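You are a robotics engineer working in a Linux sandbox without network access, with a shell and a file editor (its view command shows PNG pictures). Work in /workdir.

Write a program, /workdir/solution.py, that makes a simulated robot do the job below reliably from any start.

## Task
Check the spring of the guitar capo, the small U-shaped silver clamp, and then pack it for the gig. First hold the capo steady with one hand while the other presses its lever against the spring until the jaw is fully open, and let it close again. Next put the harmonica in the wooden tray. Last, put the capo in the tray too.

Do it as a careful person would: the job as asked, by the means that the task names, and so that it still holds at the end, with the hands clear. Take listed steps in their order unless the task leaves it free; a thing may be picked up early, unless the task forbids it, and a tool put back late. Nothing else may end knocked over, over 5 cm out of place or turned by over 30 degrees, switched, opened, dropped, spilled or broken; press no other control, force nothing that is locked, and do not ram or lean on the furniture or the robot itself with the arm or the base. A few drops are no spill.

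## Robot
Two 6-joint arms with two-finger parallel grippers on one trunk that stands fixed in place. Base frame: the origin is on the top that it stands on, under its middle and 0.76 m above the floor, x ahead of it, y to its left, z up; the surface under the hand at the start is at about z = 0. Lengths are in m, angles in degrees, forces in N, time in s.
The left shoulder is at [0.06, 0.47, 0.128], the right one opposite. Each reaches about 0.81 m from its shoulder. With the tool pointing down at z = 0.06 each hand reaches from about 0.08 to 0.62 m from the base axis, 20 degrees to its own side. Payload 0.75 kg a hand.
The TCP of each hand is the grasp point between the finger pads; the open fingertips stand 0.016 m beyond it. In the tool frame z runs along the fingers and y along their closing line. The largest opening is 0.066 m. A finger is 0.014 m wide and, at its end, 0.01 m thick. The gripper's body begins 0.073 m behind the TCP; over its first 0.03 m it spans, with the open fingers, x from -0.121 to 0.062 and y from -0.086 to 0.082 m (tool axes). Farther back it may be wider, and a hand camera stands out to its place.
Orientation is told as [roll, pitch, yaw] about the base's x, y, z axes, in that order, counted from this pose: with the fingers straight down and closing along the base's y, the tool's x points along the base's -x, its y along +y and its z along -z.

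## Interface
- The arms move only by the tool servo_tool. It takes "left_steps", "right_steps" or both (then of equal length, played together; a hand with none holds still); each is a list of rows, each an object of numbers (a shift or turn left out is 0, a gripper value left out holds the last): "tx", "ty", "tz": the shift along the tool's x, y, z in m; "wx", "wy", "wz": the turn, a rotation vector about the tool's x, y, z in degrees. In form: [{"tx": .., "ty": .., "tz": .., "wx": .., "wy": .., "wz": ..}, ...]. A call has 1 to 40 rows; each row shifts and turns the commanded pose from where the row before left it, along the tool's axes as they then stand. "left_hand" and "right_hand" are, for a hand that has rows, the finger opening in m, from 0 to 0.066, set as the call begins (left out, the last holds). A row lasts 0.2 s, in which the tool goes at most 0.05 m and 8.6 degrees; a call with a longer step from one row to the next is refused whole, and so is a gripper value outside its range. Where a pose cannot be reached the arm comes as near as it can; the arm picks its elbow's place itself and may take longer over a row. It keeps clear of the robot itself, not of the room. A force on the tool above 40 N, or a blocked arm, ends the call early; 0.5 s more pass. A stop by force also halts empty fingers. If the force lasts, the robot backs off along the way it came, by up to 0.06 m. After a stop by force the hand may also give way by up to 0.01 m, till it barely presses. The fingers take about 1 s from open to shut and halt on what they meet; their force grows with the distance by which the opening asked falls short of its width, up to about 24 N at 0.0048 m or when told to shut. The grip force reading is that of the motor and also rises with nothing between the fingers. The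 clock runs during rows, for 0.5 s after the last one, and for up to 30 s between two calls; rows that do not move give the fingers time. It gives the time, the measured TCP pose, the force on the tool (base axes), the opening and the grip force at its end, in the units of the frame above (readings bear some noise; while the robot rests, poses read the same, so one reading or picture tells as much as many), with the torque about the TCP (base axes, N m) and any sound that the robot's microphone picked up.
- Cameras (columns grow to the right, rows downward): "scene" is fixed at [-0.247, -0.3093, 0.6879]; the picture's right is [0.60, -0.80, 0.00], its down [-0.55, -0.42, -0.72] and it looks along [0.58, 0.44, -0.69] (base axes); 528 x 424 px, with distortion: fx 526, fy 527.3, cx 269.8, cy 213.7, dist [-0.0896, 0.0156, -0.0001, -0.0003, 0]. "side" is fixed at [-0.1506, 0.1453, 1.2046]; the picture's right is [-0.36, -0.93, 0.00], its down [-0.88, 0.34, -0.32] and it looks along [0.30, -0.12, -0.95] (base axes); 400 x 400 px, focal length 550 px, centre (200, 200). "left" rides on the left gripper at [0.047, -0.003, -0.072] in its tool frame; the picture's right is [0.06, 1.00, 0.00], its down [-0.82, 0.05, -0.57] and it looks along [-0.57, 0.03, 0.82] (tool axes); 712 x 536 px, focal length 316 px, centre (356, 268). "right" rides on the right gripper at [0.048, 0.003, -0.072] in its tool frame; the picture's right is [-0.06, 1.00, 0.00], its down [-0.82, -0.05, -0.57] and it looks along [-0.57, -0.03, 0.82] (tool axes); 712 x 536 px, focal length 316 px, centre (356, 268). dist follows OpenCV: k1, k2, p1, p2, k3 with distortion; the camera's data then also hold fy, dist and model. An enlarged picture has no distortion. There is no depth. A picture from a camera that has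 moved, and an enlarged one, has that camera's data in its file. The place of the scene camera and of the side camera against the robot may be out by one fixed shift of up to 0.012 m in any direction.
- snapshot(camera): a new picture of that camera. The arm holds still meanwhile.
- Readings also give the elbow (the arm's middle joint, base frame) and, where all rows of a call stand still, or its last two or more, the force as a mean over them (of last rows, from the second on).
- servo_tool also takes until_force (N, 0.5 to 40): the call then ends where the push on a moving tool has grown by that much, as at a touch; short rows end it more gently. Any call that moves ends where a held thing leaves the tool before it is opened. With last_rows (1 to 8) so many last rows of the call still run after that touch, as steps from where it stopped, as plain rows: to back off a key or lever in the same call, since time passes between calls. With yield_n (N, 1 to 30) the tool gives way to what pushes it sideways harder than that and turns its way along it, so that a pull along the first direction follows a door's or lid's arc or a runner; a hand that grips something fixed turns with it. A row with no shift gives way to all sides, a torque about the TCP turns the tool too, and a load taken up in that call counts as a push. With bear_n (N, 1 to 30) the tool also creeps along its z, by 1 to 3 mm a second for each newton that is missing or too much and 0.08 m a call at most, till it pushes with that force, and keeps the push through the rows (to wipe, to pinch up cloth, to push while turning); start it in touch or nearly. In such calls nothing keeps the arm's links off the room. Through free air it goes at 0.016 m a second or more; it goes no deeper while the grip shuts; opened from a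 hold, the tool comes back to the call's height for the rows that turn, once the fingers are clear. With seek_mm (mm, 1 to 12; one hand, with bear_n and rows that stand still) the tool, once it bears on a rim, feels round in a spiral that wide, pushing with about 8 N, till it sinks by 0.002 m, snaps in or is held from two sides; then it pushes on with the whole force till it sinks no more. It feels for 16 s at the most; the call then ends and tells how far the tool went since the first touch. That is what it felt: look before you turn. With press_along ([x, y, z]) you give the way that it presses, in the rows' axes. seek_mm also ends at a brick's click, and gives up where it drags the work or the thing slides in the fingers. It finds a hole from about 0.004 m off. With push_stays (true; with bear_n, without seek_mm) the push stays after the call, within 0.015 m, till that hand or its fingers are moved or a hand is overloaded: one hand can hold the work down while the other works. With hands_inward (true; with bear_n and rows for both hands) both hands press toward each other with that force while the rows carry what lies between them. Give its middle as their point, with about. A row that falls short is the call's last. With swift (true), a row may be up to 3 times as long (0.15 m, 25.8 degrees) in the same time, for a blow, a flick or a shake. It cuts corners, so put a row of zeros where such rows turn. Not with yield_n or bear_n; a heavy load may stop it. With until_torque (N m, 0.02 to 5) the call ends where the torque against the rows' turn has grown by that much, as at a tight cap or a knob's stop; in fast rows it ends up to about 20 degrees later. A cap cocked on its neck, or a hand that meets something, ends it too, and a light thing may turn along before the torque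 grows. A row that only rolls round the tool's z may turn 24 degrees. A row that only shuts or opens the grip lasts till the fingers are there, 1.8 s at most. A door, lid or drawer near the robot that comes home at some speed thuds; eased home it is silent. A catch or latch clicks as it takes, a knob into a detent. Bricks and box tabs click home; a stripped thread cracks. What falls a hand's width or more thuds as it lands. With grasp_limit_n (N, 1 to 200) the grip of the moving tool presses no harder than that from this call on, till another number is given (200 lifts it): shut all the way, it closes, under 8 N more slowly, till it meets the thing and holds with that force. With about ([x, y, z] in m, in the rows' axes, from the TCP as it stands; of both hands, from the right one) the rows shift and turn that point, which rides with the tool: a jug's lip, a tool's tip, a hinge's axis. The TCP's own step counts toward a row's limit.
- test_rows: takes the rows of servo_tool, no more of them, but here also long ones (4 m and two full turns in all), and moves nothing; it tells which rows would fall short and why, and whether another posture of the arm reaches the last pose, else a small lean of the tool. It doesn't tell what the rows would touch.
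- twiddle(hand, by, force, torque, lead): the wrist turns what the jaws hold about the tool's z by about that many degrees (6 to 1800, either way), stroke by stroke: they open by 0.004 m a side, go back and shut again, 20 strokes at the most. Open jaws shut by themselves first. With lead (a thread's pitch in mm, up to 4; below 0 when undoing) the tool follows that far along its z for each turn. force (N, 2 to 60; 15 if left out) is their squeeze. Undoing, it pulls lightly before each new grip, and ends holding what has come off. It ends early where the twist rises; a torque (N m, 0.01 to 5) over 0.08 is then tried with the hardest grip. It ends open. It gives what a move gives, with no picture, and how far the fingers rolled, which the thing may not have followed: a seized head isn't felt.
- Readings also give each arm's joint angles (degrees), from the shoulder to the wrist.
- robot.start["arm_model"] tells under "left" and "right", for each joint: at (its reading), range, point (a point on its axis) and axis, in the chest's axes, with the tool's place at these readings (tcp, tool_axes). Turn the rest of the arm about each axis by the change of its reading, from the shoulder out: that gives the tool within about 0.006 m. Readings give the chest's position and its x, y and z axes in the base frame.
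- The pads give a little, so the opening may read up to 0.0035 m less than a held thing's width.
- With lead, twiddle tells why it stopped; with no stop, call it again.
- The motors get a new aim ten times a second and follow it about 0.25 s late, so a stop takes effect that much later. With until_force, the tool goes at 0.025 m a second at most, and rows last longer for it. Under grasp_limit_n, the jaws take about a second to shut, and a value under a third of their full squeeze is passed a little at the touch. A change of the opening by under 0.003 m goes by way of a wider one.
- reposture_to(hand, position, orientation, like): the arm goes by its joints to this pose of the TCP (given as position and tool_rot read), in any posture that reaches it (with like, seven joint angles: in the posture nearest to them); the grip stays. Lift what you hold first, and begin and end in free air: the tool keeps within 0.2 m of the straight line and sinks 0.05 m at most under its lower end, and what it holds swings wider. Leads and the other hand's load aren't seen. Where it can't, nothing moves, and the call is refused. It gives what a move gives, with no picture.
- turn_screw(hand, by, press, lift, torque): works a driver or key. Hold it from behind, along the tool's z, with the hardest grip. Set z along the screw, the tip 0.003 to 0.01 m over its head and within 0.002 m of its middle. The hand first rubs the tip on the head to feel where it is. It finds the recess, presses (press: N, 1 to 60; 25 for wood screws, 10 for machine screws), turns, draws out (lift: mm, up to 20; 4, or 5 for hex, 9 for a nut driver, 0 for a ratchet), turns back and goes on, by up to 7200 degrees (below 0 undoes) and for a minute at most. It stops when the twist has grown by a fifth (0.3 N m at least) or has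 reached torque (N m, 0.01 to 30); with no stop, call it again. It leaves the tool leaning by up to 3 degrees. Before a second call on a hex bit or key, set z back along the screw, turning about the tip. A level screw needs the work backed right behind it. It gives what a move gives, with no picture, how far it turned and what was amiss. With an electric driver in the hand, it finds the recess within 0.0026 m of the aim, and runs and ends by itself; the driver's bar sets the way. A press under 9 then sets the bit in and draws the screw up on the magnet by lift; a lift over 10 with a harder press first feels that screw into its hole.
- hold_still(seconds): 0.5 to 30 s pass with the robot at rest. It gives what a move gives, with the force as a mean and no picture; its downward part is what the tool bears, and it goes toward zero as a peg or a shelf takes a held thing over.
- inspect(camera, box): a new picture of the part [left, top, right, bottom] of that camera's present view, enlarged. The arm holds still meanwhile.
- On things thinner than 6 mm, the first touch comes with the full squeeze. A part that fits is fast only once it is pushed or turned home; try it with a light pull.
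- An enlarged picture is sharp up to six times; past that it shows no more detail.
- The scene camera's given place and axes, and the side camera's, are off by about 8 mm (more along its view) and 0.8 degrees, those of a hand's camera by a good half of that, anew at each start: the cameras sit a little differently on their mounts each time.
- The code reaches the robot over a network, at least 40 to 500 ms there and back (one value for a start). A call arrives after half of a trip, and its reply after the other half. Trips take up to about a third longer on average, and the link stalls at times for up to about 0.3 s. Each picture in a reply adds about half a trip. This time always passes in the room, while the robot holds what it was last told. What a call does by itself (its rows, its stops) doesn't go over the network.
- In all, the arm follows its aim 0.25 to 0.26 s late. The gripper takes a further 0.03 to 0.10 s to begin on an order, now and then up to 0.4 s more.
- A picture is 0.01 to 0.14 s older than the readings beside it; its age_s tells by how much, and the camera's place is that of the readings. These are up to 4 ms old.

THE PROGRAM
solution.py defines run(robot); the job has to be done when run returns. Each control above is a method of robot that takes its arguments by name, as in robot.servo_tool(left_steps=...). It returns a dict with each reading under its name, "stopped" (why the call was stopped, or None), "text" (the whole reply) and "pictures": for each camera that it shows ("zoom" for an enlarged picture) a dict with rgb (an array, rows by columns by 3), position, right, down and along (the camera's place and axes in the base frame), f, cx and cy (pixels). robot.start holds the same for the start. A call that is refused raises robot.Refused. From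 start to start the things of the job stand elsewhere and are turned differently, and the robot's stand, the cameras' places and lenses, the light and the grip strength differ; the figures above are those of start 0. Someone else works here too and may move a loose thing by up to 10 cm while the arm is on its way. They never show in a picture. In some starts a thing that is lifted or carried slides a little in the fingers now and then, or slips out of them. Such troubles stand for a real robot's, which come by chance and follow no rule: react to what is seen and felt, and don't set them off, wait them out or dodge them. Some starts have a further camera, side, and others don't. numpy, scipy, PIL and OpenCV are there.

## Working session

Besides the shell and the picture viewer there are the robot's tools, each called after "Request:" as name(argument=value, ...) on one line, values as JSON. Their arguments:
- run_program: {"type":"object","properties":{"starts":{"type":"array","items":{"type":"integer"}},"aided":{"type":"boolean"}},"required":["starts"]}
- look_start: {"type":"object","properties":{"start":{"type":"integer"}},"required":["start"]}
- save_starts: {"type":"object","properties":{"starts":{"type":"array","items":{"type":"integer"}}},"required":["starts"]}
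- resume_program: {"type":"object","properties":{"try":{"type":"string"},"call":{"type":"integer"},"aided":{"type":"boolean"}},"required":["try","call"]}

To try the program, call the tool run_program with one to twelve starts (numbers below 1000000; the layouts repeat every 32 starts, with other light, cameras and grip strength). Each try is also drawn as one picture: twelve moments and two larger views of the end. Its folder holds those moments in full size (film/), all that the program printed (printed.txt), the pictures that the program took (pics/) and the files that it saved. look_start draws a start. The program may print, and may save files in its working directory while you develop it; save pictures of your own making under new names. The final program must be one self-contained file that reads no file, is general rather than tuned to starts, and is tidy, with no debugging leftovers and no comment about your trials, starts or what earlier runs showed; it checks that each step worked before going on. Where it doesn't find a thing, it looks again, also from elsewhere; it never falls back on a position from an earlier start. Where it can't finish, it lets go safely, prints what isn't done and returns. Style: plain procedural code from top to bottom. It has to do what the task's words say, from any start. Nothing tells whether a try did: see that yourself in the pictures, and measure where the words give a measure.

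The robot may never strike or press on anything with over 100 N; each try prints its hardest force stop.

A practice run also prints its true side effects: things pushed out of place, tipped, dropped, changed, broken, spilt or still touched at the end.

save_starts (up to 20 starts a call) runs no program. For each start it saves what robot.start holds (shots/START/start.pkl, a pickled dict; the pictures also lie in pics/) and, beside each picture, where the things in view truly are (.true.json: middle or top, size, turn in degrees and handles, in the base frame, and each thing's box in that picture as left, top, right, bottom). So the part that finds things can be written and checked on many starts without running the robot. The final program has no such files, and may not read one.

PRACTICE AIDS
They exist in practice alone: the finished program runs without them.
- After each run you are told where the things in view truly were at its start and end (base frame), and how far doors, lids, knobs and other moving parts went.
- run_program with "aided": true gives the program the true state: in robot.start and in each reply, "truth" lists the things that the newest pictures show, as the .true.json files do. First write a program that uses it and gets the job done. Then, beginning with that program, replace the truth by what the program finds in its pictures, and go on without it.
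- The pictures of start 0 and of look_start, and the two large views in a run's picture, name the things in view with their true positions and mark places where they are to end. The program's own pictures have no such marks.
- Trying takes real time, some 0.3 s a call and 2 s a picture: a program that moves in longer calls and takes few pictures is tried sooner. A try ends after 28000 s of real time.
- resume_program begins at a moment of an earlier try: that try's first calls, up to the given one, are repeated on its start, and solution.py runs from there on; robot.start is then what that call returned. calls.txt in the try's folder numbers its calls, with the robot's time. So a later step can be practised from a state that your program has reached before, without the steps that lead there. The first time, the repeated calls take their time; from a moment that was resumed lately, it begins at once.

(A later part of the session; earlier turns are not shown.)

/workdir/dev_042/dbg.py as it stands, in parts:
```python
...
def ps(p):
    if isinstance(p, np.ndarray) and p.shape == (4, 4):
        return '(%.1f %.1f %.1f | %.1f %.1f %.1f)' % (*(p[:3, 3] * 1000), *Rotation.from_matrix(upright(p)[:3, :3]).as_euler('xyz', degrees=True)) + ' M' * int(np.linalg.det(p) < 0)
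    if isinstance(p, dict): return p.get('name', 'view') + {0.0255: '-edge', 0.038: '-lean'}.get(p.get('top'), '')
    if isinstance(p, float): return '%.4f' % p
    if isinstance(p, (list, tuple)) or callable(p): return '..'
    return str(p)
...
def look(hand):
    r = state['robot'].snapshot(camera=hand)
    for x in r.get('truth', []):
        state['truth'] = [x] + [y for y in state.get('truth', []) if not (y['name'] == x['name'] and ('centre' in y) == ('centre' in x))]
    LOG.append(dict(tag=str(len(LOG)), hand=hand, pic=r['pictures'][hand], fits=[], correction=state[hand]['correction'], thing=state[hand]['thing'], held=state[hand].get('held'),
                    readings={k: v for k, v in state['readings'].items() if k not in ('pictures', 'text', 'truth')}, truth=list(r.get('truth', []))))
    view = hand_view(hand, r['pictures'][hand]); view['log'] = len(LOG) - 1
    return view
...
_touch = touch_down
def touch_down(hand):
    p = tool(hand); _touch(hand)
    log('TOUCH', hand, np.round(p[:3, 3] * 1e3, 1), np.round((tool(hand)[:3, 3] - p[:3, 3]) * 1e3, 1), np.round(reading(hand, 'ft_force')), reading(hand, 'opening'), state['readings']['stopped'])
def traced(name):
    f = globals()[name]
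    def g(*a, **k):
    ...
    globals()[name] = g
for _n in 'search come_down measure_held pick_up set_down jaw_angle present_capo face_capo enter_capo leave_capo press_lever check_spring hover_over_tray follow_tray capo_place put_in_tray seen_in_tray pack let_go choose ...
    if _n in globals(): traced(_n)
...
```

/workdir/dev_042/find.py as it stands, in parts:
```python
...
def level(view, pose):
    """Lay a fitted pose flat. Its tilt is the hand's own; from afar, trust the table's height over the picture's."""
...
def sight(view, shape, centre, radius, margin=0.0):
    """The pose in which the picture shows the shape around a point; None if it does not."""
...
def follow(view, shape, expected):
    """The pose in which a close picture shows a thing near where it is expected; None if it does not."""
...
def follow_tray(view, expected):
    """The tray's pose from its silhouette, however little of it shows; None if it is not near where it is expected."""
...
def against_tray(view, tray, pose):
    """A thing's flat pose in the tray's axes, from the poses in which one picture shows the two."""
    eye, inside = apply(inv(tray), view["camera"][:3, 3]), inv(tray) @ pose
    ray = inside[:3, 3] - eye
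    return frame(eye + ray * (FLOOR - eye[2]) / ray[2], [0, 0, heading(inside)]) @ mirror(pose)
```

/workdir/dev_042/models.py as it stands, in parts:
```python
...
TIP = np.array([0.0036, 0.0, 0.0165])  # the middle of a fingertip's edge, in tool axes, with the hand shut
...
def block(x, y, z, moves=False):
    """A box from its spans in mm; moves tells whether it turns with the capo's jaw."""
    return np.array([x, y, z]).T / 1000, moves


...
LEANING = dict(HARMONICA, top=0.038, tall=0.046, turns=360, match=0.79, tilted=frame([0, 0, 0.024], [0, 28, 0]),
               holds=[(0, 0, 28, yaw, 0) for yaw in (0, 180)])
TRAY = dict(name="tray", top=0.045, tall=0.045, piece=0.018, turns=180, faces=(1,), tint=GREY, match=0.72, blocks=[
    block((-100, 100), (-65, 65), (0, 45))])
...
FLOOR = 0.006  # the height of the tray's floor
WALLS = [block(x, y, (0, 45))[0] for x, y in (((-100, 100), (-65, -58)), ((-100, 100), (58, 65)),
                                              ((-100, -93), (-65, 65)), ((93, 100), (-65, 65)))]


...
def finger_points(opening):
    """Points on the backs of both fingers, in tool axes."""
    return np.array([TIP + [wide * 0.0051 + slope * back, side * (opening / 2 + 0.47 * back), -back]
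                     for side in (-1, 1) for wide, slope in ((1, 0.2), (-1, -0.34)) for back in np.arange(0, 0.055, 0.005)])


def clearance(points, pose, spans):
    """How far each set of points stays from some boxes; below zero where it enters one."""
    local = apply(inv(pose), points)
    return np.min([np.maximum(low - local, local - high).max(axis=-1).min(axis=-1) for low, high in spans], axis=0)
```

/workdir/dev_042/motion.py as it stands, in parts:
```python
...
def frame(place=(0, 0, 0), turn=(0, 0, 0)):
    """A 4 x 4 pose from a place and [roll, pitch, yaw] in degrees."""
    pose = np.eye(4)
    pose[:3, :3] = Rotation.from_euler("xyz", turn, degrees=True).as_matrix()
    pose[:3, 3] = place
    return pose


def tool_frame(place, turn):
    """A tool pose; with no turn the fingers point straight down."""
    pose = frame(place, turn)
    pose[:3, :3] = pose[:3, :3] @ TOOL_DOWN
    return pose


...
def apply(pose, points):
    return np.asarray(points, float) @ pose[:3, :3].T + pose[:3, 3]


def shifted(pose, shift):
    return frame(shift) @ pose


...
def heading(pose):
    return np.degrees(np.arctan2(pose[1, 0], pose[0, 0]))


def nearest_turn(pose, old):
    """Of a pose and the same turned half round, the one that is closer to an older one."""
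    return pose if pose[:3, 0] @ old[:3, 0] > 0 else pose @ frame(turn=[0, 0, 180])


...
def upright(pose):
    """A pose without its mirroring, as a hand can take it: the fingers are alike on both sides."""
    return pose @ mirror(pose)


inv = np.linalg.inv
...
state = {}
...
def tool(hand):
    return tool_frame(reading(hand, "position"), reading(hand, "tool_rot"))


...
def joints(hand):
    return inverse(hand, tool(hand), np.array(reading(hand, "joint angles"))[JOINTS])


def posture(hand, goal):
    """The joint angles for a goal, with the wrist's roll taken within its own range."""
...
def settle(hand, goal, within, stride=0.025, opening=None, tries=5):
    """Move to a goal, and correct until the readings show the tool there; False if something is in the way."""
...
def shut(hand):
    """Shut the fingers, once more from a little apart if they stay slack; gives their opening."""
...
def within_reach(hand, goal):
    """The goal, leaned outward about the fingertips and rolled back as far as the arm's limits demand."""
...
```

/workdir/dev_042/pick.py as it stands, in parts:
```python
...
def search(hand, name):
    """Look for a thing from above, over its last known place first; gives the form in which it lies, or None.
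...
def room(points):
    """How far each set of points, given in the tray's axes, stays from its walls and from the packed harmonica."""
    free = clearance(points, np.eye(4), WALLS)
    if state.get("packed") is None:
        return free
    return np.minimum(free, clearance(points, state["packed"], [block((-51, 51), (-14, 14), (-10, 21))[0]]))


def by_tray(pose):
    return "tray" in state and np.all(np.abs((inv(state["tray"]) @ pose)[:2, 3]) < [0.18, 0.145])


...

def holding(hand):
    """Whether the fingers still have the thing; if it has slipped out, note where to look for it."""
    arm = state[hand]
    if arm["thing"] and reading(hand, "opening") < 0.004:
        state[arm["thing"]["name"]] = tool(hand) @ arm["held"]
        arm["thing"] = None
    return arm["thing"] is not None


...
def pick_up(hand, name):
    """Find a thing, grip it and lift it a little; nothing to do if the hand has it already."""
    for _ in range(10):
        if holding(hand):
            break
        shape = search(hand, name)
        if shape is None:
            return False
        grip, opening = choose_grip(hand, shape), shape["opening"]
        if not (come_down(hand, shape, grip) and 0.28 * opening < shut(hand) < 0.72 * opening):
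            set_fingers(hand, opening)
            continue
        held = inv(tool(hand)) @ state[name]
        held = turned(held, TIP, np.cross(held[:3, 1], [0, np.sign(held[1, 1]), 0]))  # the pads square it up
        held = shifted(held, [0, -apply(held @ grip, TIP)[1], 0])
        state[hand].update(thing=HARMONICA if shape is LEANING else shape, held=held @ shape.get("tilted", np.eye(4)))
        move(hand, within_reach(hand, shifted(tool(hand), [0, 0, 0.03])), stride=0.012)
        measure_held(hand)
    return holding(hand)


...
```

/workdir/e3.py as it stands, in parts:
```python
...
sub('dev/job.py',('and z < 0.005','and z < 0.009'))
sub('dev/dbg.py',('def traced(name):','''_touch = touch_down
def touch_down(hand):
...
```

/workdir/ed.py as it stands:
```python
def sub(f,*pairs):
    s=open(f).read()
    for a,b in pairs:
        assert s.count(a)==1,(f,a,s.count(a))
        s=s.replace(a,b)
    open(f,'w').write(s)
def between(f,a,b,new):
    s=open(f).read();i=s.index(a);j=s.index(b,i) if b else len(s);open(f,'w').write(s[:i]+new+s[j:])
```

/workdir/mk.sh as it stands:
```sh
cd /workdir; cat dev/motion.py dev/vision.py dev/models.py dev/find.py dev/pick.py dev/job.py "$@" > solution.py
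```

View /workdir/runs/042_start104/film.png

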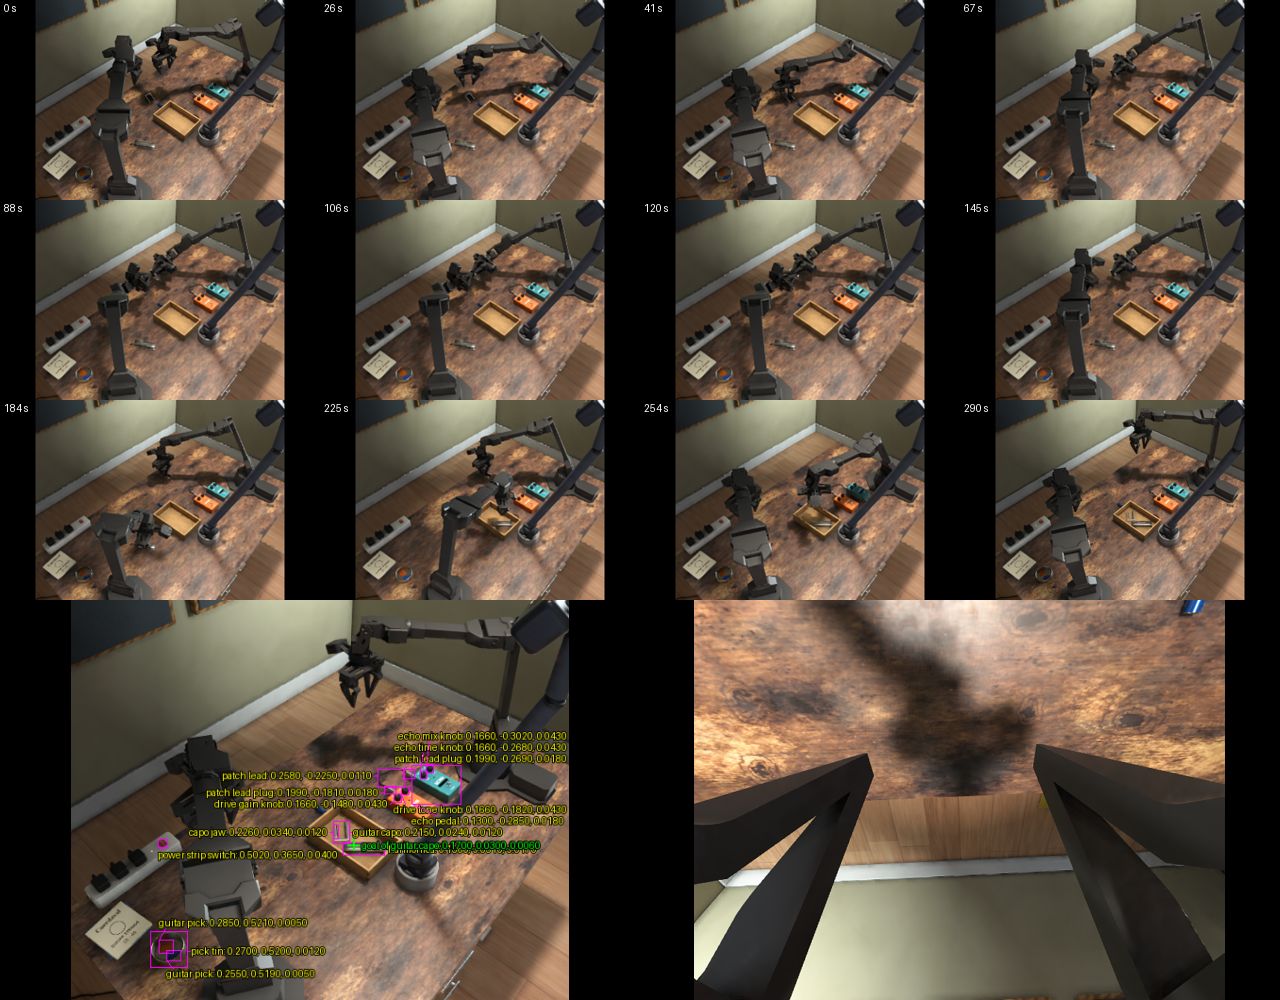

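```bash
cd /workdir; awk '$1>215' runs/042_start122/log.txt | cut -c1-170 | head -130
```

```text
 216.6     move left [143  47 128] err [ 0.4  0.3 -0.1] 0.2 F [  2 -17   0] open 0.0269 R 
 216.6     > measure_held left
 216.6      FIT 26 harmonica (140.3 44.9 100.9 | -0.2 0.3 -135.3) jaw 0.0 m 1.00 s 0.79
 216.6      FIT 26 harmonica (140.4 45.1 99.9 | -0.6 1.9 -135.0) jaw 0.0 m 1.00 s 0.79
 216.6      FIT 26 harmonica (139.7 44.6 101.3 | -0.0 -1.8 -135.2) jaw -0.0 m 0.96 s 0.80
 216.6      FIT 26 harmonica (141.9 46.8 102.4 | -0.6 18.9 -136.5) jaw 0.0 m 0.76 s 0.79
 216.6      FIT 26 harmonica (138.7 42.5 98.7 | -0.2 -11.4 -135.4) jaw -0.0 m 0.82 s 0.79
 216.6     < measure_held True held (-4.0 0.1 26.6 | 179.7 -1.0 0.6)
 216.6     > follow_tray view (172.1 45.6 0.5 | 0.0 0.0 3.7)
 216.6      FIT 27 tray (167.2 46.7 2.9 | 0.5 2.0 3.6) jaw 0.0 m 1.00 s 0.39
 216.6     < follow_tray (167.6 47.2 1.9 | 0.4 2.0 3.8)
 216.6    < hover_over_tray True
 216.6    > hover_over_tray left (-32.0 1.0 6.0 | 0.0 0.0 -139.0) 0.0600
 219.4     move left [143  49  93] err [0.2 0.5 1.5] 0.3 F [ 0 -1  4] open 0.0269 R 
 219.4     > measure_held left
 219.4      FIT 28 harmonica (140.8 46.5 68.0 | 0.1 -0.0 -135.2) jaw -0.0 m 1.00 s 0.79
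 219.4      FIT 28 harmonica (141.1 46.7 67.0 | 0.3 1.7 -134.8) jaw -0.0 m 1.00 s 0.79
 219.4      FIT 28 harmonica (140.6 46.1 68.5 | -0.3 -1.4 -135.4) jaw -0.0 m 1.00 s 0.79
 219.4      FIT 28 harmonica (136.9 43.7 64.9 | 0.1 13.9 -135.5) jaw -0.0 m 0.97 s 0.68
 219.4      FIT 28 harmonica (138.8 43.7 64.8 | 0.2 -13.1 -135.4) jaw 0.0 m 0.81 s 0.83
 219.4     < measure_held True held (-3.6 -0.0 26.7 | 179.7 -1.2 0.5)
 219.4     > follow_tray view (172.2 47.0 0.6 | 0.0 0.0 3.7)
 219.4      FIT 29 tray (169.0 45.9 1.1 | 0.8 2.8 3.8) jaw -0.0 m 1.00 s 0.39
 219.4     < follow_tray (169.2 46.1 0.2 | 0.8 2.8 3.8)
 219.4    < hover_over_tray True
 221.8    move left [144  47  93] err [ 0.5  1.8 -0. ] 0.3 F [-4 12  0] open 0.0269 R 
 221.8    > set_down left (141.5 44.4 6.6 | 0.0 0.0 -135.3)
 223.9     move left [144  47  42] err [ 0.4 -2.6  0.8] 0.3 F [ 0 -2  6] open 0.0269 R 
 225.4     move left [144  47  42] err [ 0.4  1.4 -1.6] 0.3 F [  2 -13  -5] open 0.0269 R 
 229.6     TOUCH left [144.4  48.3  40.7] [ 1.  -4.5 -4.5] [-0. -5.  7.] 0.0269 None
 231.9     fingers left 0.0359 0.0361 0.1
 234.2     move left [146  45 120] err [ 0.   1.5 -6.4] 1.1 F [ 0 -1 -8] open 0.0361 R 
 234.2    < set_down True
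 234.2   < put_in_tray True
 234.2   > seen_in_tray left harmonica
 235.7    move left [146  46 120] err [ 0.1 -0.3 -1. ] 0.0 F [ 0 -1 -9] open 0.0361 R 
 243.3    fingers left 0.0660 0.0657 0.0
 243.3    move left [174  75 210] err [-0.4 -0.   0.6] 0.1 F [ 1 -2 -6] open 0.0657 R 
 243.3    FIT 30 tray (163.7 43.8 3.1 | 0.9 2.5 3.3) jaw -0.0 m 0.89 s 0.80
 243.3    FIT 30 harmonica (130.6 36.6 -9.0 | -1.9 1.6 44.0) jaw -0.0 m 0.92 s 1.00
 243.3   < seen_in_tray (-30.5 0.6 6.0 | 0.0 0.0 40.7)
 243.3  < pack (-30.5 0.6 6.0 | 0.0 0.0 40.7)
 249.3  move left [300 320 220] err [-0.9  0.2  1.7] 0.9 F [ 7 -5  0] open 0.0657 R 
 249.3  > pack right capo ..
 249.3   > pick_up right capo
 249.3   < pick_up True
 249.3   > put_in_tray right ..
 251.4    move right [ 432 -167  130] err [-1.  -1.  -1.2] 0.1 F [ -2  -2 -10] open 0.0087 R 
 251.4    > capo_place
 251.4    < capo_place (52.0 -8.0 6.0 | 0.0 0.0 129.1)
 251.4    > hover_over_tray right (52.0 -8.0 6.0 | 0.0 0.0 129.1) 0.0950
 253.6     STOPPED stopped in row 6 (right hand): the held thing left the tool; the commanded pose is now the measured one
 253.6     SOUND heard: thud
 253.6     move right [207  35 122] err [ 202.4 -181.2    7.4] 118.3 F [-5 -5 -2] open 0.0 R 
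 253.6    < hover_over_tray False
 253.6   < put_in_tray False
 253.6   > pick_up right capo
 253.6    > search right capo
 255.8     fingers right 0.0660 0.0659 0.1
 255.8     move right [ 372 -162  230] err [ 0.2 -0.6 -0.3] 0.4 F [ 0 -2 -9] open 0.0659 R 
 255.8     FIT 31 capo (413.6 -212.3 -3.4 | 0.2 -1.6 -1.6) jaw 0.0 m 0.97 s 1.00
 255.8    < search capo
 255.8    > choose_grip right capo
 255.8    < choose_grip (11.6 14.3 17.5 | 180.0 0.0 180.0)
 255.8    > come_down right capo (11.6 14.3 17.5 | 180.0 0.0 180.0)
 262.0     fingers right 0.0500 0.0501 0.1
 262.0     move right [ 418 -198  108] err [ 1.  -0.5  3.2] 0.4 F [2 3 6] open 0.0501 R 
 262.0     FIT 32 capo (407.2 -217.8 -1.5 | 1.2 0.0 -1.6) jaw -0.0 m 0.94 s 1.00
 262.0     FIT 32 capo (407.1 -217.8 -1.2 | 0.7 -0.0 -1.5) jaw 0.0 m 0.94 s 1.00
 262.0     FIT 32 capo (407.5 -218.0 -3.9 | 1.3 -1.7 -1.7) jaw 0.0 m 0.98 s 1.00
 265.8     move right [ 416 -206   58] err [-2.  -0.1 -0. ] 0.4 F [2 2 6] open 0.0501 R 
 265.8     FIT 33 capo (404.2 -219.3 -2.1 | 1.7 -2.5 -1.4) jaw -0.0 m 0.94 s 0.92
 265.8     FIT 33 capo (404.3 -219.4 -2.3 | 0.9 -1.8 -1.4) jaw -0.0 m 0.93 s 0.92
 265.8     FIT 33 capo (404.4 -219.1 -3.6 | 2.1 -3.4 -1.2) jaw 0.0 m 0.97 s 0.93
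 269.0     fingers right 0.0200 0.0196 0.1
 269.0     move right [ 413 -206   32] err [ 0.9 -0.  -0.3] 0.5 F [3 3 6] open 0.0196 R 
 269.0     FIT 34 capo (402.8 -219.9 -2.2 | 2.7 -3.1 -1.5) jaw -0.0 m 0.93 s 0.71
 269.0     FIT 34 capo (402.9 -220.0 -2.2 | 1.7 -2.4 -1.4) jaw 0.0 m 0.93 s 0.72
 269.0     FIT 34 capo (403.1 -220.0 -3.6 | 1.7 -4.2 -1.4) jaw 0.0 m 0.97 s 0.72
 272.3     move right [ 413 -206   16] err [ 1.5 -1.6  0.6] 0.4 F [2 1 9] open 0.02 R 
 273.8     move right [ 413 -206   16] err [ 1.2 -1.2  1. ] 0.5 F [11  6  5] open 0.0197 R 
 273.8    < come_down True
 276.0    fingers right 0.0000 0.0088 32.7
 278.2    move right [ 414 -205   47] err [-1.6 -0.6 -4.8] 0.5 F [ -1  -1 -10] open 0.0088 R 
 278.2    > measure_held right
 278.2     FIT 35 capo (399.8 -219.2 23.7 | 0.4 -4.4 -2.9) jaw -0.0 m 0.95 s 0.51
 278.2     FIT 35 capo (399.8 -219.4 23.5 | -1.2 -7.8 -2.4) jaw -0.0 m 0.97 s 0.53
 278.2     FIT 35 capo (398.7 -219.3 21.7 | -0.5 4.8 -2.0) jaw -0.0 m 0.96 s 0.52
 278.2     FIT 35 capo (400.9 -220.4 21.6 | -4.5 -16.8 -1.8) jaw 0.0 m 0.96 s 0.55
 278.2     FIT 35 capo (403.3 -219.5 19.9 | 0.1 14.4 -2.5) jaw -0.0 m 0.90 s 0.49
 278.2    < measure_held True held (13.7 14.5 17.0 | -179.5 -4.3 -178.5)
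 278.2   < pick_up True
 278.2   > put_in_tray right ..
 281.1    move right [ 413 -206  130] err [ 0.  -0.4 -0.1] 0.1 F [  1   0 -10] open 0.0088 R 
 281.1    > capo_place
 281.1    < capo_place (52.0 -8.0 6.0 | 0.0 0.0 128.5)
 281.1    > hover_over_tray right (52.0 -8.0 6.0 | 0.0 0.0 128.5) 0.0950
 288.6     move right [204  36 118] err [ 1.   1.5 -0.6] 0.8 F [ -5 -18  -3] open 0.0088 R 
 288.6     > measure_held right
 288.6      FIT 36 capo (224.7 37.0 92.5 | 0.1 -7.3 132.3) jaw 0.0 m 0.99 s 0.55
 288.6      FIT 36 capo (224.5 37.3 93.3 | -0.5 -11.8 132.6) jaw 0.0 m 0.99 s 0.55
 288.6      FIT 36 capo (224.9 36.4 93.2 | 1.7 -2.6 131.3) jaw -0.0 m 0.95 s 0.55
 288.6      FIT 36 capo (224.4 37.6 93.6 | -0.9 -24.1 133.0) jaw 0.0 m 0.98 s 0.54
 288.6      FIT 36 capo (228.0 34.9 103.7 | -2.7 23.1 129.1) jaw -0.0 m 0.68 s 0.51
 288.6     < measure_held True held (16.3 14.0 22.9 | -179.3 -12.3 -179.3)
 288.6     > follow_tray view (172.0 40.3 0.0 | 0.0 0.0 3.3)
 288.6      FIT 37 tray (163.8 48.5 1.1 | 1.6 -0.3 0.5) jaw -0.0 m 1.00 s 0.31
 288.6     < follow_tray (163.2 48.9 0.4 | 1.5 -0.4 0.5)
 291.7     move right [193  43 124] err [-0.7  0.5 -0.4] 0.3 F [ -6 -30  -8] open 0.0088 R 
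 291.7     > measure_held right
 291.7      FIT 38 capo (213.4 39.6 100.3 | -1.5 -4.7 130.4) jaw -0.0 m 0.99 s 0.57
 291.7      FIT 38 capo (213.2 39.9 100.8 | -1.8 -9.1 130.5) jaw -0.0 m 0.99 s 0.56
 291.7      FIT 38 capo (215.1 38.4 97.5 | -0.4 9.1 128.8) jaw 0.0 m 1.00 s 0.54
 291.7      FIT 38 capo (213.3 39.8 101.9 | -2.0 -18.8 131.4) jaw 0.0 m 0.98 s 0.54
 291.7      FIT 38 capo (215.6 37.9 97.7 | -0.4 14.4 128.7) jaw -0.0 m 0.97 s 0.55
 291.7     < measure_held True held (17.9 12.9 22.2 | 179.4 -16.9 179.9)
 291.7     > follow_tray view (162.4 46.3 0.1 | 0.0 0.0 0.5)
 291.7      FIT 39 tray (162.9 48.8 0.1 | 1.3 -0.0 0.7) jaw -0.0 m 1.00 s 0.31
 291.7     < follow_tray (162.0 49.2 -0.4 | 1.2 -0.1 0.9)
 291.7    < hover_over_tray True
 291.7    > hover_over_tray right (52.0 -8.0 6.0 | 0.0 0.0 128.5) 0.0600
 294.7     move right [193  45  90] err [ 0.8 -1.5  1.9] 0.2 F [ -5 -29  -5] open 0.0088 R 
 294.7     > measure_held right
 294.7      FIT 40 capo (214.7 38.4 69.3 | -0.2 -4.5 129.2) jaw 0.0 m 0.98 s 0.53
 294.7      FIT 40 capo (214.7 38.4 69.6 | -0.9 -8.7 129.5) jaw -0.0 m 0.98 s 0.55
 294.7      FIT 40 capo (215.3 38.1 69.3 | 2.4 2.1 127.5) jaw 0.0 m 0.99 s 0.55
 294.7      FIT 40 capo (214.7 38.3 70.1 | -0.4 -15.7 129.9) jaw -0.0 m 0.98 s 0.54
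 294.7      FIT 40 capo (217.0 36.4 65.5 | 0.1 15.7 128.0) jaw 0.0 m 0.97 s 0.55
 294.7     < measure_held True held (18.7 12.8 20.9 | 179.3 -19.9 -179.9)
 294.7     > follow_tray view (162.1 46.8 -0.1 | 0.0 0.0 0.9)
```

```bash
cd /workdir; cat ed.py; cat > /tmp/e.py <<'EOF'
exec(open('ed.py').read())
sub('dev/models.py',
('''WALLS = [block(x, y, (0, 45))[0] for x, y in (((-100, 100), (-65, -58)), ((-100, 100), (58, 65)),
                                              ((-100, -93), (-65, 65)), ((93, 100), (-65, 65)))]
''','''WALLS = [block(x, y, (0, 45))[0] for x, y in (  # with all that lies beyond them
    ((-200, 200), (-200, -58)), ((-200, 200), (58, 200)), ((-200, -93), (-200, 200)), ((93, 200), (-200, 200)))]
'''),
('''[wide * 0.0051 + slope * back, side * (opening / 2 + 0.47 * back), -back]''',
 '''[wide * 0.0051 + slope * back, side * (opening / 2 + max(0.47 * back, 0.0065)), -back]'''))
sub('dev/motion.py',
('''def touch_down(hand):
    """Creep straight down until what the hand holds bears lightly on something."""
    before, rows = joints(hand), {hand + "_steps": [dict(tz=0.0)] * 18}
    state["readings"] = state["robot"].servo_tool(**rows, bear_n=3, press_along=(-tool(hand)[2, :3]).tolist())
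''','''def touch_down(hand, slide=None):
    """Creep straight down until the hand, or what it holds, bears lightly on something; then slide on, if asked to."""
    before, axes, rows = joints(hand), tool(hand)[:3, :3], [dict(tz=0.0)] * 18
    if slide is not None:
        rows += [dict(zip(("tx", "ty", "tz"), (slide @ axes / 12).tolist()))] * 12
    state["readings"] = state["robot"].servo_tool(**{hand + "_steps": rows}, bear_n=3, press_along=(-axes[2]).tolist())
'''))
between('dev/pick.py','def by_tray(pose):','def holding(hand):','''def by_tray(pose, margin):
    """Whether the middle of a thing lies within a margin of the tray's outline, or inside it."""
    return "tray" in state and np.all(np.abs((inv(state["tray"]) @ pose)[:2, 3]) < np.add([0.1, 0.065], margin))


def choose_grip(hand, shape):
    """The tool's pose on a lying thing that is most upright, keeps the fingers off the tray and suits the wrist.

    Also gives the room that it leaves them."""
    pose = state[shape["name"]]
    if by_tray(pose, 0.08):
        view = look(hand)
        tray, seen = follow_tray(view, state["tray"]), sight(view, shape, pose[:2, 3], 0.04)
        if tray is not None and seen is not None:
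            inside = against_tray(view, tray, nearest_turn(seen, pose))
            state["tray"] = shifted(upright(pose) @ inv(upright(inside)), [0, 0, FLOOR - pose[2, 3]])
    options = []
    for x, y, z, yaw, cost in shape["holds"]:
        for lean in range(-21, 22, 7):
            grip = tool_frame(np.array([x, y, z + 0.2 * abs(lean)]) / 1000, [lean, 0, yaw]) @ frame(-TIP)
            goal, free = within_reach(hand, upright(pose @ grip)), 0.05
            if by_tray(pose, 0.08):
                fingers = apply(inv(state["tray"]) @ goal, finger_points(shape["opening"] + 0.005))
                free = room(fingers) if by_tray(pose, 0) else clearance(fingers, np.eye(4), [TRAY["blocks"][0][0]])
            slant, strain = np.degrees(np.arcsin(goal[2, 1])), abs(posture(hand, goal)[5]) / 100
            demerit = cost + (slant / 10) ** 2 + (lean / 14) ** 2 + max(0, 0.008 - free) / 0.001 + strain
            options.append((demerit, len(options), grip, free))
    return min(options)[2:]


def above(hand, shape, grip, gap):
    """The tool's pose for a grip, raised till the fingertips are a gap over the thing's top."""
    goal = upright(state[shape["name"]] @ grip)
    return within_reach(hand, shifted(goal, [0, 0, shape["tall"] + gap - apply(grip, TIP)[2]]))


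def close_in(hand, shape, grip, gaps):
    """Lower the open fingers toward a lying thing in stages, looking again at each; False if it is lost or has moved."""
    name, opening = shape["name"], shape["opening"]
    for gap in gaps:
        last, hover = state[name], above(hand, shape, grip, gap)
        if gap < 0.01:
            settle(hand, hover, 0.06 * opening, stride=0.012, opening=opening)
        else:
            narrow = by_tray(last, 0.08) and apply(hover, TIP)[2] < TRAY["tall"] + 0.015
            settle(hand, hover, 0.004, opening=opening if narrow else 0.05)
        view = look(hand)
        found = level(view, follow(view, shape, last))
        if found is None:
            state["misses"].append((shape, last[:3, 3]))
            return False
        state[name] = nearest_turn(found, last) if shape["turns"] < 360 else found
        change = inv(upright(last @ grip)) @ upright(state[name] @ grip)
        if abs(heading(change)) > 15 or np.linalg.norm(change[:3, 3]) > (0.01 if gap < 0.01 else 0.035):
            return False
    return True


def come_down(hand, shape, grip):
    """Bring the open fingers around a lying thing; False if it is lost or something is in their way."""
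    if not close_in(hand, shape, grip, (0.08, 0.03, 0.005)):
        return False
    goal = within_reach(hand, upright(state[shape["name"]] @ grip))
    settle(hand, goal, 0.0015, stride=0.012, tries=2)
    return np.linalg.norm(tool(hand)[:3, 3] - goal[:3, 3]) < 0.009


def draw_clear(hand, shape, grip):
    """Press the shut fingertips on a thing that lies too near the tray's wall to be gripped, and draw it away."""
    pose = state[shape["name"]]
    away = (pose - state["tray"])[:3, 3] * [1, 1, 0]
    away *= (-1 if by_tray(pose, 0) else 1) / np.linalg.norm(away)
    if close_in(hand, shape, grip, (0.08, 0.06 - shape["top"])):
        shut(hand)
        if settle(hand, shifted(above(hand, shape, grip, 0.009), 0.003 * away), 0.002, stride=0.012):
            touch_down(hand, 0.035 * away)


''')
sub('dev/pick.py',
('''    for _ in range(10):
        if holding(hand):
            break
        shape = search(hand, name)
        if shape is None:
            return False
        grip, opening = choose_grip(hand, shape), shape["opening"]
''','''    for attempt in range(10):
        if holding(hand):
            break
        shape = search(hand, name)
        if shape is None:
            return False
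        (grip, free), opening = choose_grip(hand, shape), shape["opening"]
        if free < 0.001 * attempt and shape is not LEANING:
            draw_clear(hand, shape, grip)
            continue
'''))
sub('dev/dbg.py',("def touch_down(hand):\n    p = tool(hand); _touch(hand)","def touch_down(hand, *a):\n    p = tool(hand); _touch(hand, *a)"),
("    if isinstance(p, (list, tuple)) or callable(p): return '..'","    if isinstance(p, tuple) and len(p) == 2 and isinstance(p[0], np.ndarray): return ps(p[0]) + ' ' + ps(float(p[1]))\n    if isinstance(p, (list, tuple)) or callable(p): return '..'"),
("let_go choose_grip'","let_go choose_grip draw_clear'"))
EOF
python /tmp/e.py; grep -n "by_tray" dev/*.py
```

```text
def sub(f,*pairs):
    s=open(f).read()
    for a,b in pairs:
        assert s.count(a)==1,(f,a,s.count(a))
        s=s.replace(a,b)
    open(f,'w').write(s)
def between(f,a,b,new):
    s=open(f).read();i=s.index(a);j=s.index(b,i) if b else len(s);open(f,'w').write(s[:i]+new+s[j:])
dev/pick.py:58:def by_tray(pose, margin):
dev/pick.py:68:    if by_tray(pose, 0.08):
dev/pick.py:79:            if by_tray(pose, 0.08):
dev/pick.py:81:                free = room(fingers) if by_tray(pose, 0) else clearance(fingers, np.eye(4), [TRAY["blocks"][0][0]])
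dev/pick.py:102:            narrow = by_tray(last, 0.08) and apply(hover, TIP)[2] < TRAY["tall"] + 0.015
dev/pick.py:129:    away *= (-1 if by_tray(pose, 0) else 1) / np.linalg.norm(away)
```

```bash
cd /workdir; cat > /tmp/e.py <<'EOF'
exec(open('ed.py').read())
sub('dev/pick.py',
('''            inside = against_tray(view, tray, nearest_turn(seen, pose))
            state["tray"] = shifted(upright(pose) @ inv(upright(inside)), [0, 0, FLOOR - pose[2, 3]])
''','''            state["tray"] = upright(pose) @ inv(upright(against_tray(view, tray, nearest_turn(seen, pose))))
'''))
EOF
python /tmp/e.py; sh mk.sh dev/dbg.py dev/drop.py; python -c "import ast;ast.parse(open('solution.py').read())"; python -m pyflakes solution.py 2>/dev/null | head
```

```text
(no output)
```

Request:
run_program(starts=[43,45,47,55], aided=true)

```text
start 43: the program ran to its end; ended at 319 s after 167 calls; force stops 0; side effects: none; picture: runs/043_start43/film.png
truly, at the start (base frame, m): guitar capo middle [0.284, -0.117, 0.006], turned 111.0 degrees; capo jaw middle [0.298, -0.112, 0.006], turned to -0.0 degrees (shut 0.0, open 25.0); harmonica middle [0.235, 0.306, 0.011], turned 108.0 degrees; wooden tray top [0.17, 0.03, 0.006], turned 0.0 degrees; drive gain knob middle [0.166, -0.148, 0.043], turned to 135.0 degrees (shut 0.0, open 270.0); drive tone knob middle [0.166, -0.182, 0.043], turned to 135.0 degrees (shut 0.0, open 270.0); power strip switch middle [0.502, 0.365, 0.04], turned to 12.0 degrees (shut -12.0, open 12.0); aa battery middle [0.3, 0.0, 0.007], turned 0.0 degrees; patch lead plug middle [0.199, -0.181, 0.018], turned -90.0 degrees; patch lead middle [0.258, -0.225, 0.011]; wooden tray middle [0.17, 0.03, 0.023], turned 0.0 degrees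; drive pedal footswitch middle [0.094, -0.165, 0.046], slid to -0.0 (shut 0.0, open 0.002); drive pedal middle [0.13, -0.165, 0.018], turned -90.0 degrees; echo time knob middle [0.166, -0.268, 0.043], turned to 135.0 degrees (shut 0.0, open 270.0); patch lead plug middle [0.199, -0.269, 0.018], turned -90.0 degrees; echo mix knob middle [0.166, -0.302, 0.043], turned to 135.0 degrees (shut 0.0, open 270.0)
truly, at the end (base frame, m): guitar capo middle [0.284, -0.117, 0.006], turned 111.0 degrees; capo jaw middle [0.298, -0.112, 0.006], turned to -0.0 degrees (shut 0.0, open 25.0); harmonica middle [0.136, 0.034, 0.017], turned -143.0 degrees; wooden tray top [0.168, 0.03, 0.006], turned -4.0 degrees; patch lead middle [0.258, -0.225, 0.011]; patch lead plug middle [0.199, -0.269, 0.018], turned -90.0 degrees; power strip switch middle [0.502, 0.365, 0.04], turned to 12.0 degrees (shut -12.0, open 12.0); patch lead plug middle [0.199, -0.181, 0.018], turned -90.0 degrees; echo time knob middle [0.166, -0.268, 0.043], turned to 135.0 degrees (shut 0.0, open 270.0); echo mix knob middle [0.166, -0.302, 0.043], turned to 135.0 degrees (shut 0.0, open 270.0); drive tone knob middle [0.166, -0.182, 0.043], turned to 135.0 degrees (shut 0.0, open 270.0); pick tin middle [0.27, 0.52, 0.012], turned 0.0 degrees; guitar pick middle [0.285, 0.521, 0.005], turned -180.0 degrees; drive gain knob middle [0.166, -0.148, 0.043], turned to 135.0 degrees (shut 0.0, open 270.0); guitar pick middle [0.255, 0.519, 0.005], turned 0.0 degrees; echo pedal middle [0.13, -0.285, 0.018], turned -90.0 degrees
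truly, parts that move: capo jaw turns from 0 (shut) to 25 (open) degrees: -0 at the start, -0 to -0 on the way, -0 at the end; drive gain knob turns from 0 (shut) to 270 (open) degrees: 135 at the start, 135 to 135 on the way, 135 at the end; drive tone knob turns from 0 (shut) to 270 (open) degrees: 135 at the start, 135 to 135 on the way, 135 at the end; power strip switch turns from -12 (shut) to 12 (open) degrees: 12 at the start, 12 to 12 on the way, 12 at the end; drive pedal footswitch slides from 0 (shut) to 2 (open) mm: -0 at the start, -0 to -0 on the way, -0 at the end; echo time knob turns from 0 (shut) to 270 (open) degrees: 135 at the start, 135 to 135 on the way, 135 at the end; echo mix knob turns from 0 (shut) to 270 (open) degrees: 135 at the start, 135 to 135 on the way, 135 at the end; echo pedal footswitch slides from 0 (shut) to 2 (open) mm: -0 at the start, -0 to -0 on the way, -0 at the end
All done.

start 45: the program ran to its end; ended at 186 s after 103 calls; force stops 0; side effects: none; picture: runs/043_start45/film.png
truly, at the start (base frame, m): guitar capo middle [0.385, -0.005, 0.006], turned -126.0 degrees; capo jaw middle [0.374, 0.003, 0.006], turned to -0.0 degrees (shut 0.0, open 25.0); harmonica middle [0.24, 0.355, 0.011], turned 117.0 degrees; wooden tray top [0.17, 0.08, 0.006], turned 0.0 degrees; aa battery middle [0.3, 0.05, 0.007], turned 0.0 degrees; drive gain knob middle [0.166, -0.098, 0.043], turned to 135.0 degrees (shut 0.0, open 270.0); patch lead plug middle [0.199, -0.131, 0.018], turned -90.0 degrees; patch lead middle [0.258, -0.175, 0.011]; drive tone knob middle [0.166, -0.132, 0.043], turned to 135.0 degrees (shut 0.0, open 270.0); power strip switch middle [0.502, 0.415, 0.04], turned to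 12.0 degrees (shut -12.0, open 12.0); wooden tray middle [0.17, 0.08, 0.023], turned 0.0 degrees; drive pedal middle [0.13, -0.115, 0.018], turned -90.0 degrees; patch lead plug middle [0.199, -0.219, 0.018], turned -90.0 degrees; echo time knob middle [0.166, -0.218, 0.043], turned to 135.0 degrees (shut 0.0, open 270.0); guitar pick middle [0.285, 0.571, 0.005], turned -180.0 degrees; pick tin middle [0.27, 0.57, 0.012], turned 0.0 degrees
truly, at the end (base frame, m): guitar capo middle [0.385, -0.005, 0.006], turned -126.0 degrees; capo jaw middle [0.374, 0.003, 0.006], turned to -0.0 degrees (shut 0.0, open 25.0); harmonica middle [0.14, 0.078, 0.017], turned -137.0 degrees; wooden tray top [0.169, 0.075, 0.006], turned 2.0 degrees; patch lead middle [0.258, -0.175, 0.011]; patch lead plug middle [0.199, -0.219, 0.018], turned -90.0 degrees; echo mix knob middle [0.166, -0.252, 0.043], turned to 135.0 degrees (shut 0.0, open 270.0); echo time knob middle [0.166, -0.218, 0.043], turned to 135.0 degrees (shut 0.0, open 270.0); patch lead plug middle [0.199, -0.131, 0.018], turned -90.0 degrees; power strip switch middle [0.502, 0.415, 0.04], turned to 12.0 degrees (shut -12.0, open 12.0); drive tone knob middle [0.166, -0.132, 0.043], turned to 135.0 degrees (shut 0.0, open 270.0); drive gain knob middle [0.166, -0.098, 0.043], turned to 135.0 degrees (shut 0.0, open 270.0); echo pedal middle [0.13, -0.235, 0.018], turned -90.0 degrees; echo pedal footswitch middle [0.094, -0.235, 0.046], slid to -0.0 (shut 0.0, open 0.002); pick tin middle [0.27, 0.57, 0.012], turned 0.0 degrees; guitar pick middle [0.285, 0.571, 0.005], turned -180.0 degrees
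truly, parts that move: capo jaw turns from 0 (shut) to 25 (open) degrees: -0 at the start, -0 to -0 on the way, -0 at the end; drive gain knob turns from 0 (shut) to 270 (open) degrees: 135 at the start, 135 to 135 on the way, 135 at the end; drive tone knob turns from 0 (shut) to 270 (open) degrees: 135 at the start, 135 to 135 on the way, 135 at the end; power strip switch turns from -12 (shut) to 12 (open) degrees: 12 at the start, 12 to 12 on the way, 12 at the end; echo time knob turns from 0 (shut) to 270 (open) degrees: 135 at the start, 135 to 135 on the way, 135 at the end; echo mix knob turns from 0 (shut) to 270 (open) degrees: 135 at the start, 135 to 135 on the way, 135 at the end; drive pedal footswitch slides from 0 (shut) to 2 (open) mm: -0 at the start, -0 to -0 on the way, -0 at the end; echo pedal footswitch slides from 0 (shut) to 2 (open) mm: -0 at the start, -0 to -0 on the way, -0 at the end
All done.

start 47: the program ran to its end; ended at 211 s after 114 calls; force stops 0; side effects: none; picture: runs/043_start47/film.png
truly, at the start (base frame, m): guitar capo middle [0.328, -0.237, 0.006], turned 34.0 degrees; capo jaw middle [0.335, -0.249, 0.006], turned to -0.0 degrees (shut 0.0, open 25.0); harmonica middle [0.177, 0.209, 0.011], turned -48.0 degrees; wooden tray top [0.17, 0.03, 0.006], turned 0.0 degrees; aa battery middle [0.3, 0.0, 0.007], turned 0.0 degrees; patch lead middle [0.258, -0.225, 0.011]; wooden tray middle [0.17, 0.03, 0.023], turned 0.0 degrees; patch lead plug middle [0.199, -0.269, 0.018], turned -90.0 degrees; echo time knob middle [0.166, -0.268, 0.043], turned to 135.0 degrees (shut 0.0, open 270.0); echo mix knob middle [0.166, -0.302, 0.043], turned to 135.0 degrees (shut 0.0, open 270.0);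 patch lead plug middle [0.199, -0.181, 0.018], turned -90.0 degrees; drive tone knob middle [0.166, -0.182, 0.043], turned to 135.0 degrees (shut 0.0, open 270.0); drive gain knob middle [0.166, -0.148, 0.043], turned to 135.0 degrees (shut 0.0, open 270.0); echo pedal middle [0.13, -0.285, 0.018], turned -90.0 degrees; echo pedal footswitch middle [0.094, -0.285, 0.046], slid to -0.0 (shut 0.0, open 0.002); drive pedal middle [0.13, -0.165, 0.018], turned -90.0 degrees
truly, at the end (base frame, m): guitar capo middle [0.328, -0.237, 0.006], turned 34.0 degrees; capo jaw middle [0.335, -0.249, 0.006], turned to -0.0 degrees (shut 0.0, open 25.0); harmonica middle [0.134, 0.035, 0.017], turned 42.0 degrees; wooden tray top [0.168, 0.035, 0.006], turned 2.0 degrees; patch lead middle [0.258, -0.225, 0.011]; patch lead plug middle [0.199, -0.269, 0.018], turned -90.0 degrees; power strip switch middle [0.502, 0.365, 0.04], turned to 12.0 degrees (shut -12.0, open 12.0); patch lead plug middle [0.199, -0.181, 0.018], turned -90.0 degrees; echo time knob middle [0.166, -0.268, 0.043], turned to 135.0 degrees (shut 0.0, open 270.0); echo mix knob middle [0.166, -0.302, 0.043], turned to 135.0 degrees (shut 0.0, open 270.0); drive tone knob middle [0.166, -0.182, 0.043], turned to 135.0 degrees (shut 0.0, open 270.0); pick tin middle [0.27, 0.52, 0.012], turned 0.0 degrees; guitar pick middle [0.285, 0.521, 0.005], turned -180.0 degrees; drive gain knob middle [0.166, -0.148, 0.043], turned to 135.0 degrees (shut 0.0, open 270.0); guitar pick middle [0.255, 0.519, 0.005], turned 0.0 degrees; echo pedal middle [0.13, -0.285, 0.018], turned -90.0 degrees
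truly, parts that move: capo jaw turns from 0 (shut) to 25 (open) degrees: -0 at the start, -0 to -0 on the way, -0 at the end; echo time knob turns from 0 (shut) to 270 (open) degrees: 135 at the start, 135 to 135 on the way, 135 at the end; echo mix knob turns from 0 (shut) to 270 (open) degrees: 135 at the start, 135 to 135 on the way, 135 at the end; drive tone knob turns from 0 (shut) to 270 (open) degrees: 135 at the start, 135 to 135 on the way, 135 at the end; drive gain knob turns from 0 (shut) to 270 (open) degrees: 135 at the start, 135 to 135 on the way, 135 at the end; echo pedal footswitch slides from 0 (shut) to 2 (open) mm: -0 at the start, -0 to -0 on the way, -0 at the end; drive pedal footswitch slides from 0 (shut) to 2 (open) mm: -0 at the start, -0 to -0 on the way, -0 at the end; power strip switch turns from -12 (shut) to 12 (open) degrees: 12 at the start, 12 to 12 on the way, 12 at the end
All done.

start 55: the program ran to its end; ended at 164 s after 91 calls; force stops 0; side effects: none; picture: runs/043_start55/film.png
truly, at the start (base frame, m): guitar capo middle [0.491, -0.06, 0.006], turned 160.0 degrees; capo jaw middle [0.496, -0.047, 0.006], turned to -0.0 degrees (shut 0.0, open 25.0); harmonica middle [0.307, 0.154, 0.011], turned -19.0 degrees; wooden tray top [0.22, 0.03, 0.006], turned 0.0 degrees; patch lead middle [0.308, -0.225, 0.011]; patch lead plug middle [0.249, -0.181, 0.018], turned -90.0 degrees; drive tone knob middle [0.216, -0.182, 0.043], turned to 135.0 degrees (shut 0.0, open 270.0); drive gain knob middle [0.216, -0.148, 0.043], turned to 135.0 degrees (shut 0.0, open 270.0); patch lead plug middle [0.249, -0.269, 0.018], turned -90.0 degrees; echo time knob middle [0.216, -0.268, 0.043],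 turned to 135.0 degrees (shut 0.0, open 270.0); aa battery middle [0.35, 0.0, 0.007], turned 0.0 degrees; echo mix knob middle [0.216, -0.302, 0.043], turned to 135.0 degrees (shut 0.0, open 270.0); drive pedal middle [0.18, -0.165, 0.018], turned -90.0 degrees; wooden tray middle [0.22, 0.03, 0.023], turned 0.0 degrees; drive pedal footswitch middle [0.144, -0.165, 0.046], slid to -0.0 (shut 0.0, open 0.002); echo pedal middle [0.18, -0.285, 0.018], turned -90.0 degrees
truly, at the end (base frame, m): guitar capo middle [0.491, -0.06, 0.006], turned 160.0 degrees; capo jaw middle [0.496, -0.047, 0.006], turned to -0.0 degrees (shut 0.0, open 25.0); harmonica middle [0.19, 0.033, 0.017], turned 44.0 degrees; wooden tray top [0.222, 0.035, 0.006], turned 2.0 degrees; patch lead middle [0.308, -0.225, 0.011]; patch lead plug middle [0.249, -0.269, 0.018], turned -90.0 degrees; echo time knob middle [0.216, -0.268, 0.043], turned to 135.0 degrees (shut 0.0, open 270.0); patch lead plug middle [0.249, -0.181, 0.018], turned -90.0 degrees; echo mix knob middle [0.216, -0.302, 0.043], turned to 135.0 degrees (shut 0.0, open 270.0); drive tone knob middle [0.216, -0.182, 0.043], turned to 135.0 degrees (shut 0.0, open 270.0); drive gain knob middle [0.216, -0.148, 0.043], turned to 135.0 degrees (shut 0.0, open 270.0); echo pedal middle [0.18, -0.285, 0.018], turned -90.0 degrees; drive pedal middle [0.18, -0.165, 0.018], turned -90.0 degrees; echo pedal footswitch middle [0.144, -0.285, 0.046], slid to -0.0 (shut 0.0, open 0.002); drive pedal footswitch middle [0.144, -0.165, 0.046], slid to -0.0 (shut 0.0, open 0.002); power strip switch middle [0.552, 0.365, 0.04], turned to 12.0 degrees (shut -12.0, open 12.0)
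truly, parts that move: capo jaw turns from 0 (shut) to 25 (open) degrees: -0 at the start, -0 to -0 on the way, -0 at the end; drive tone knob turns from 0 (shut) to 270 (open) degrees: 135 at the start, 135 to 135 on the way, 135 at the end; drive gain knob turns from 0 (shut) to 270 (open) degrees: 135 at the start, 135 to 135 on the way, 135 at the end; echo time knob turns from 0 (shut) to 270 (open) degrees: 135 at the start, 135 to 135 on the way, 135 at the end; echo mix knob turns from 0 (shut) to 270 (open) degrees: 135 at the start, 135 to 135 on the way, 135 at the end; drive pedal footswitch slides from 0 (shut) to 2 (open) mm: -0 at the start, -0 to -0 on the way, -0 at the end; echo pedal footswitch slides from 0 (shut) to 2 (open) mm: -0 at the start, -0 to -0 on the way, -0 at the end; power strip switch turns from -12 (shut) to 12 (open) degrees: 12 at the start, 12 to 12 on the way, 12 at the end
All done.
```

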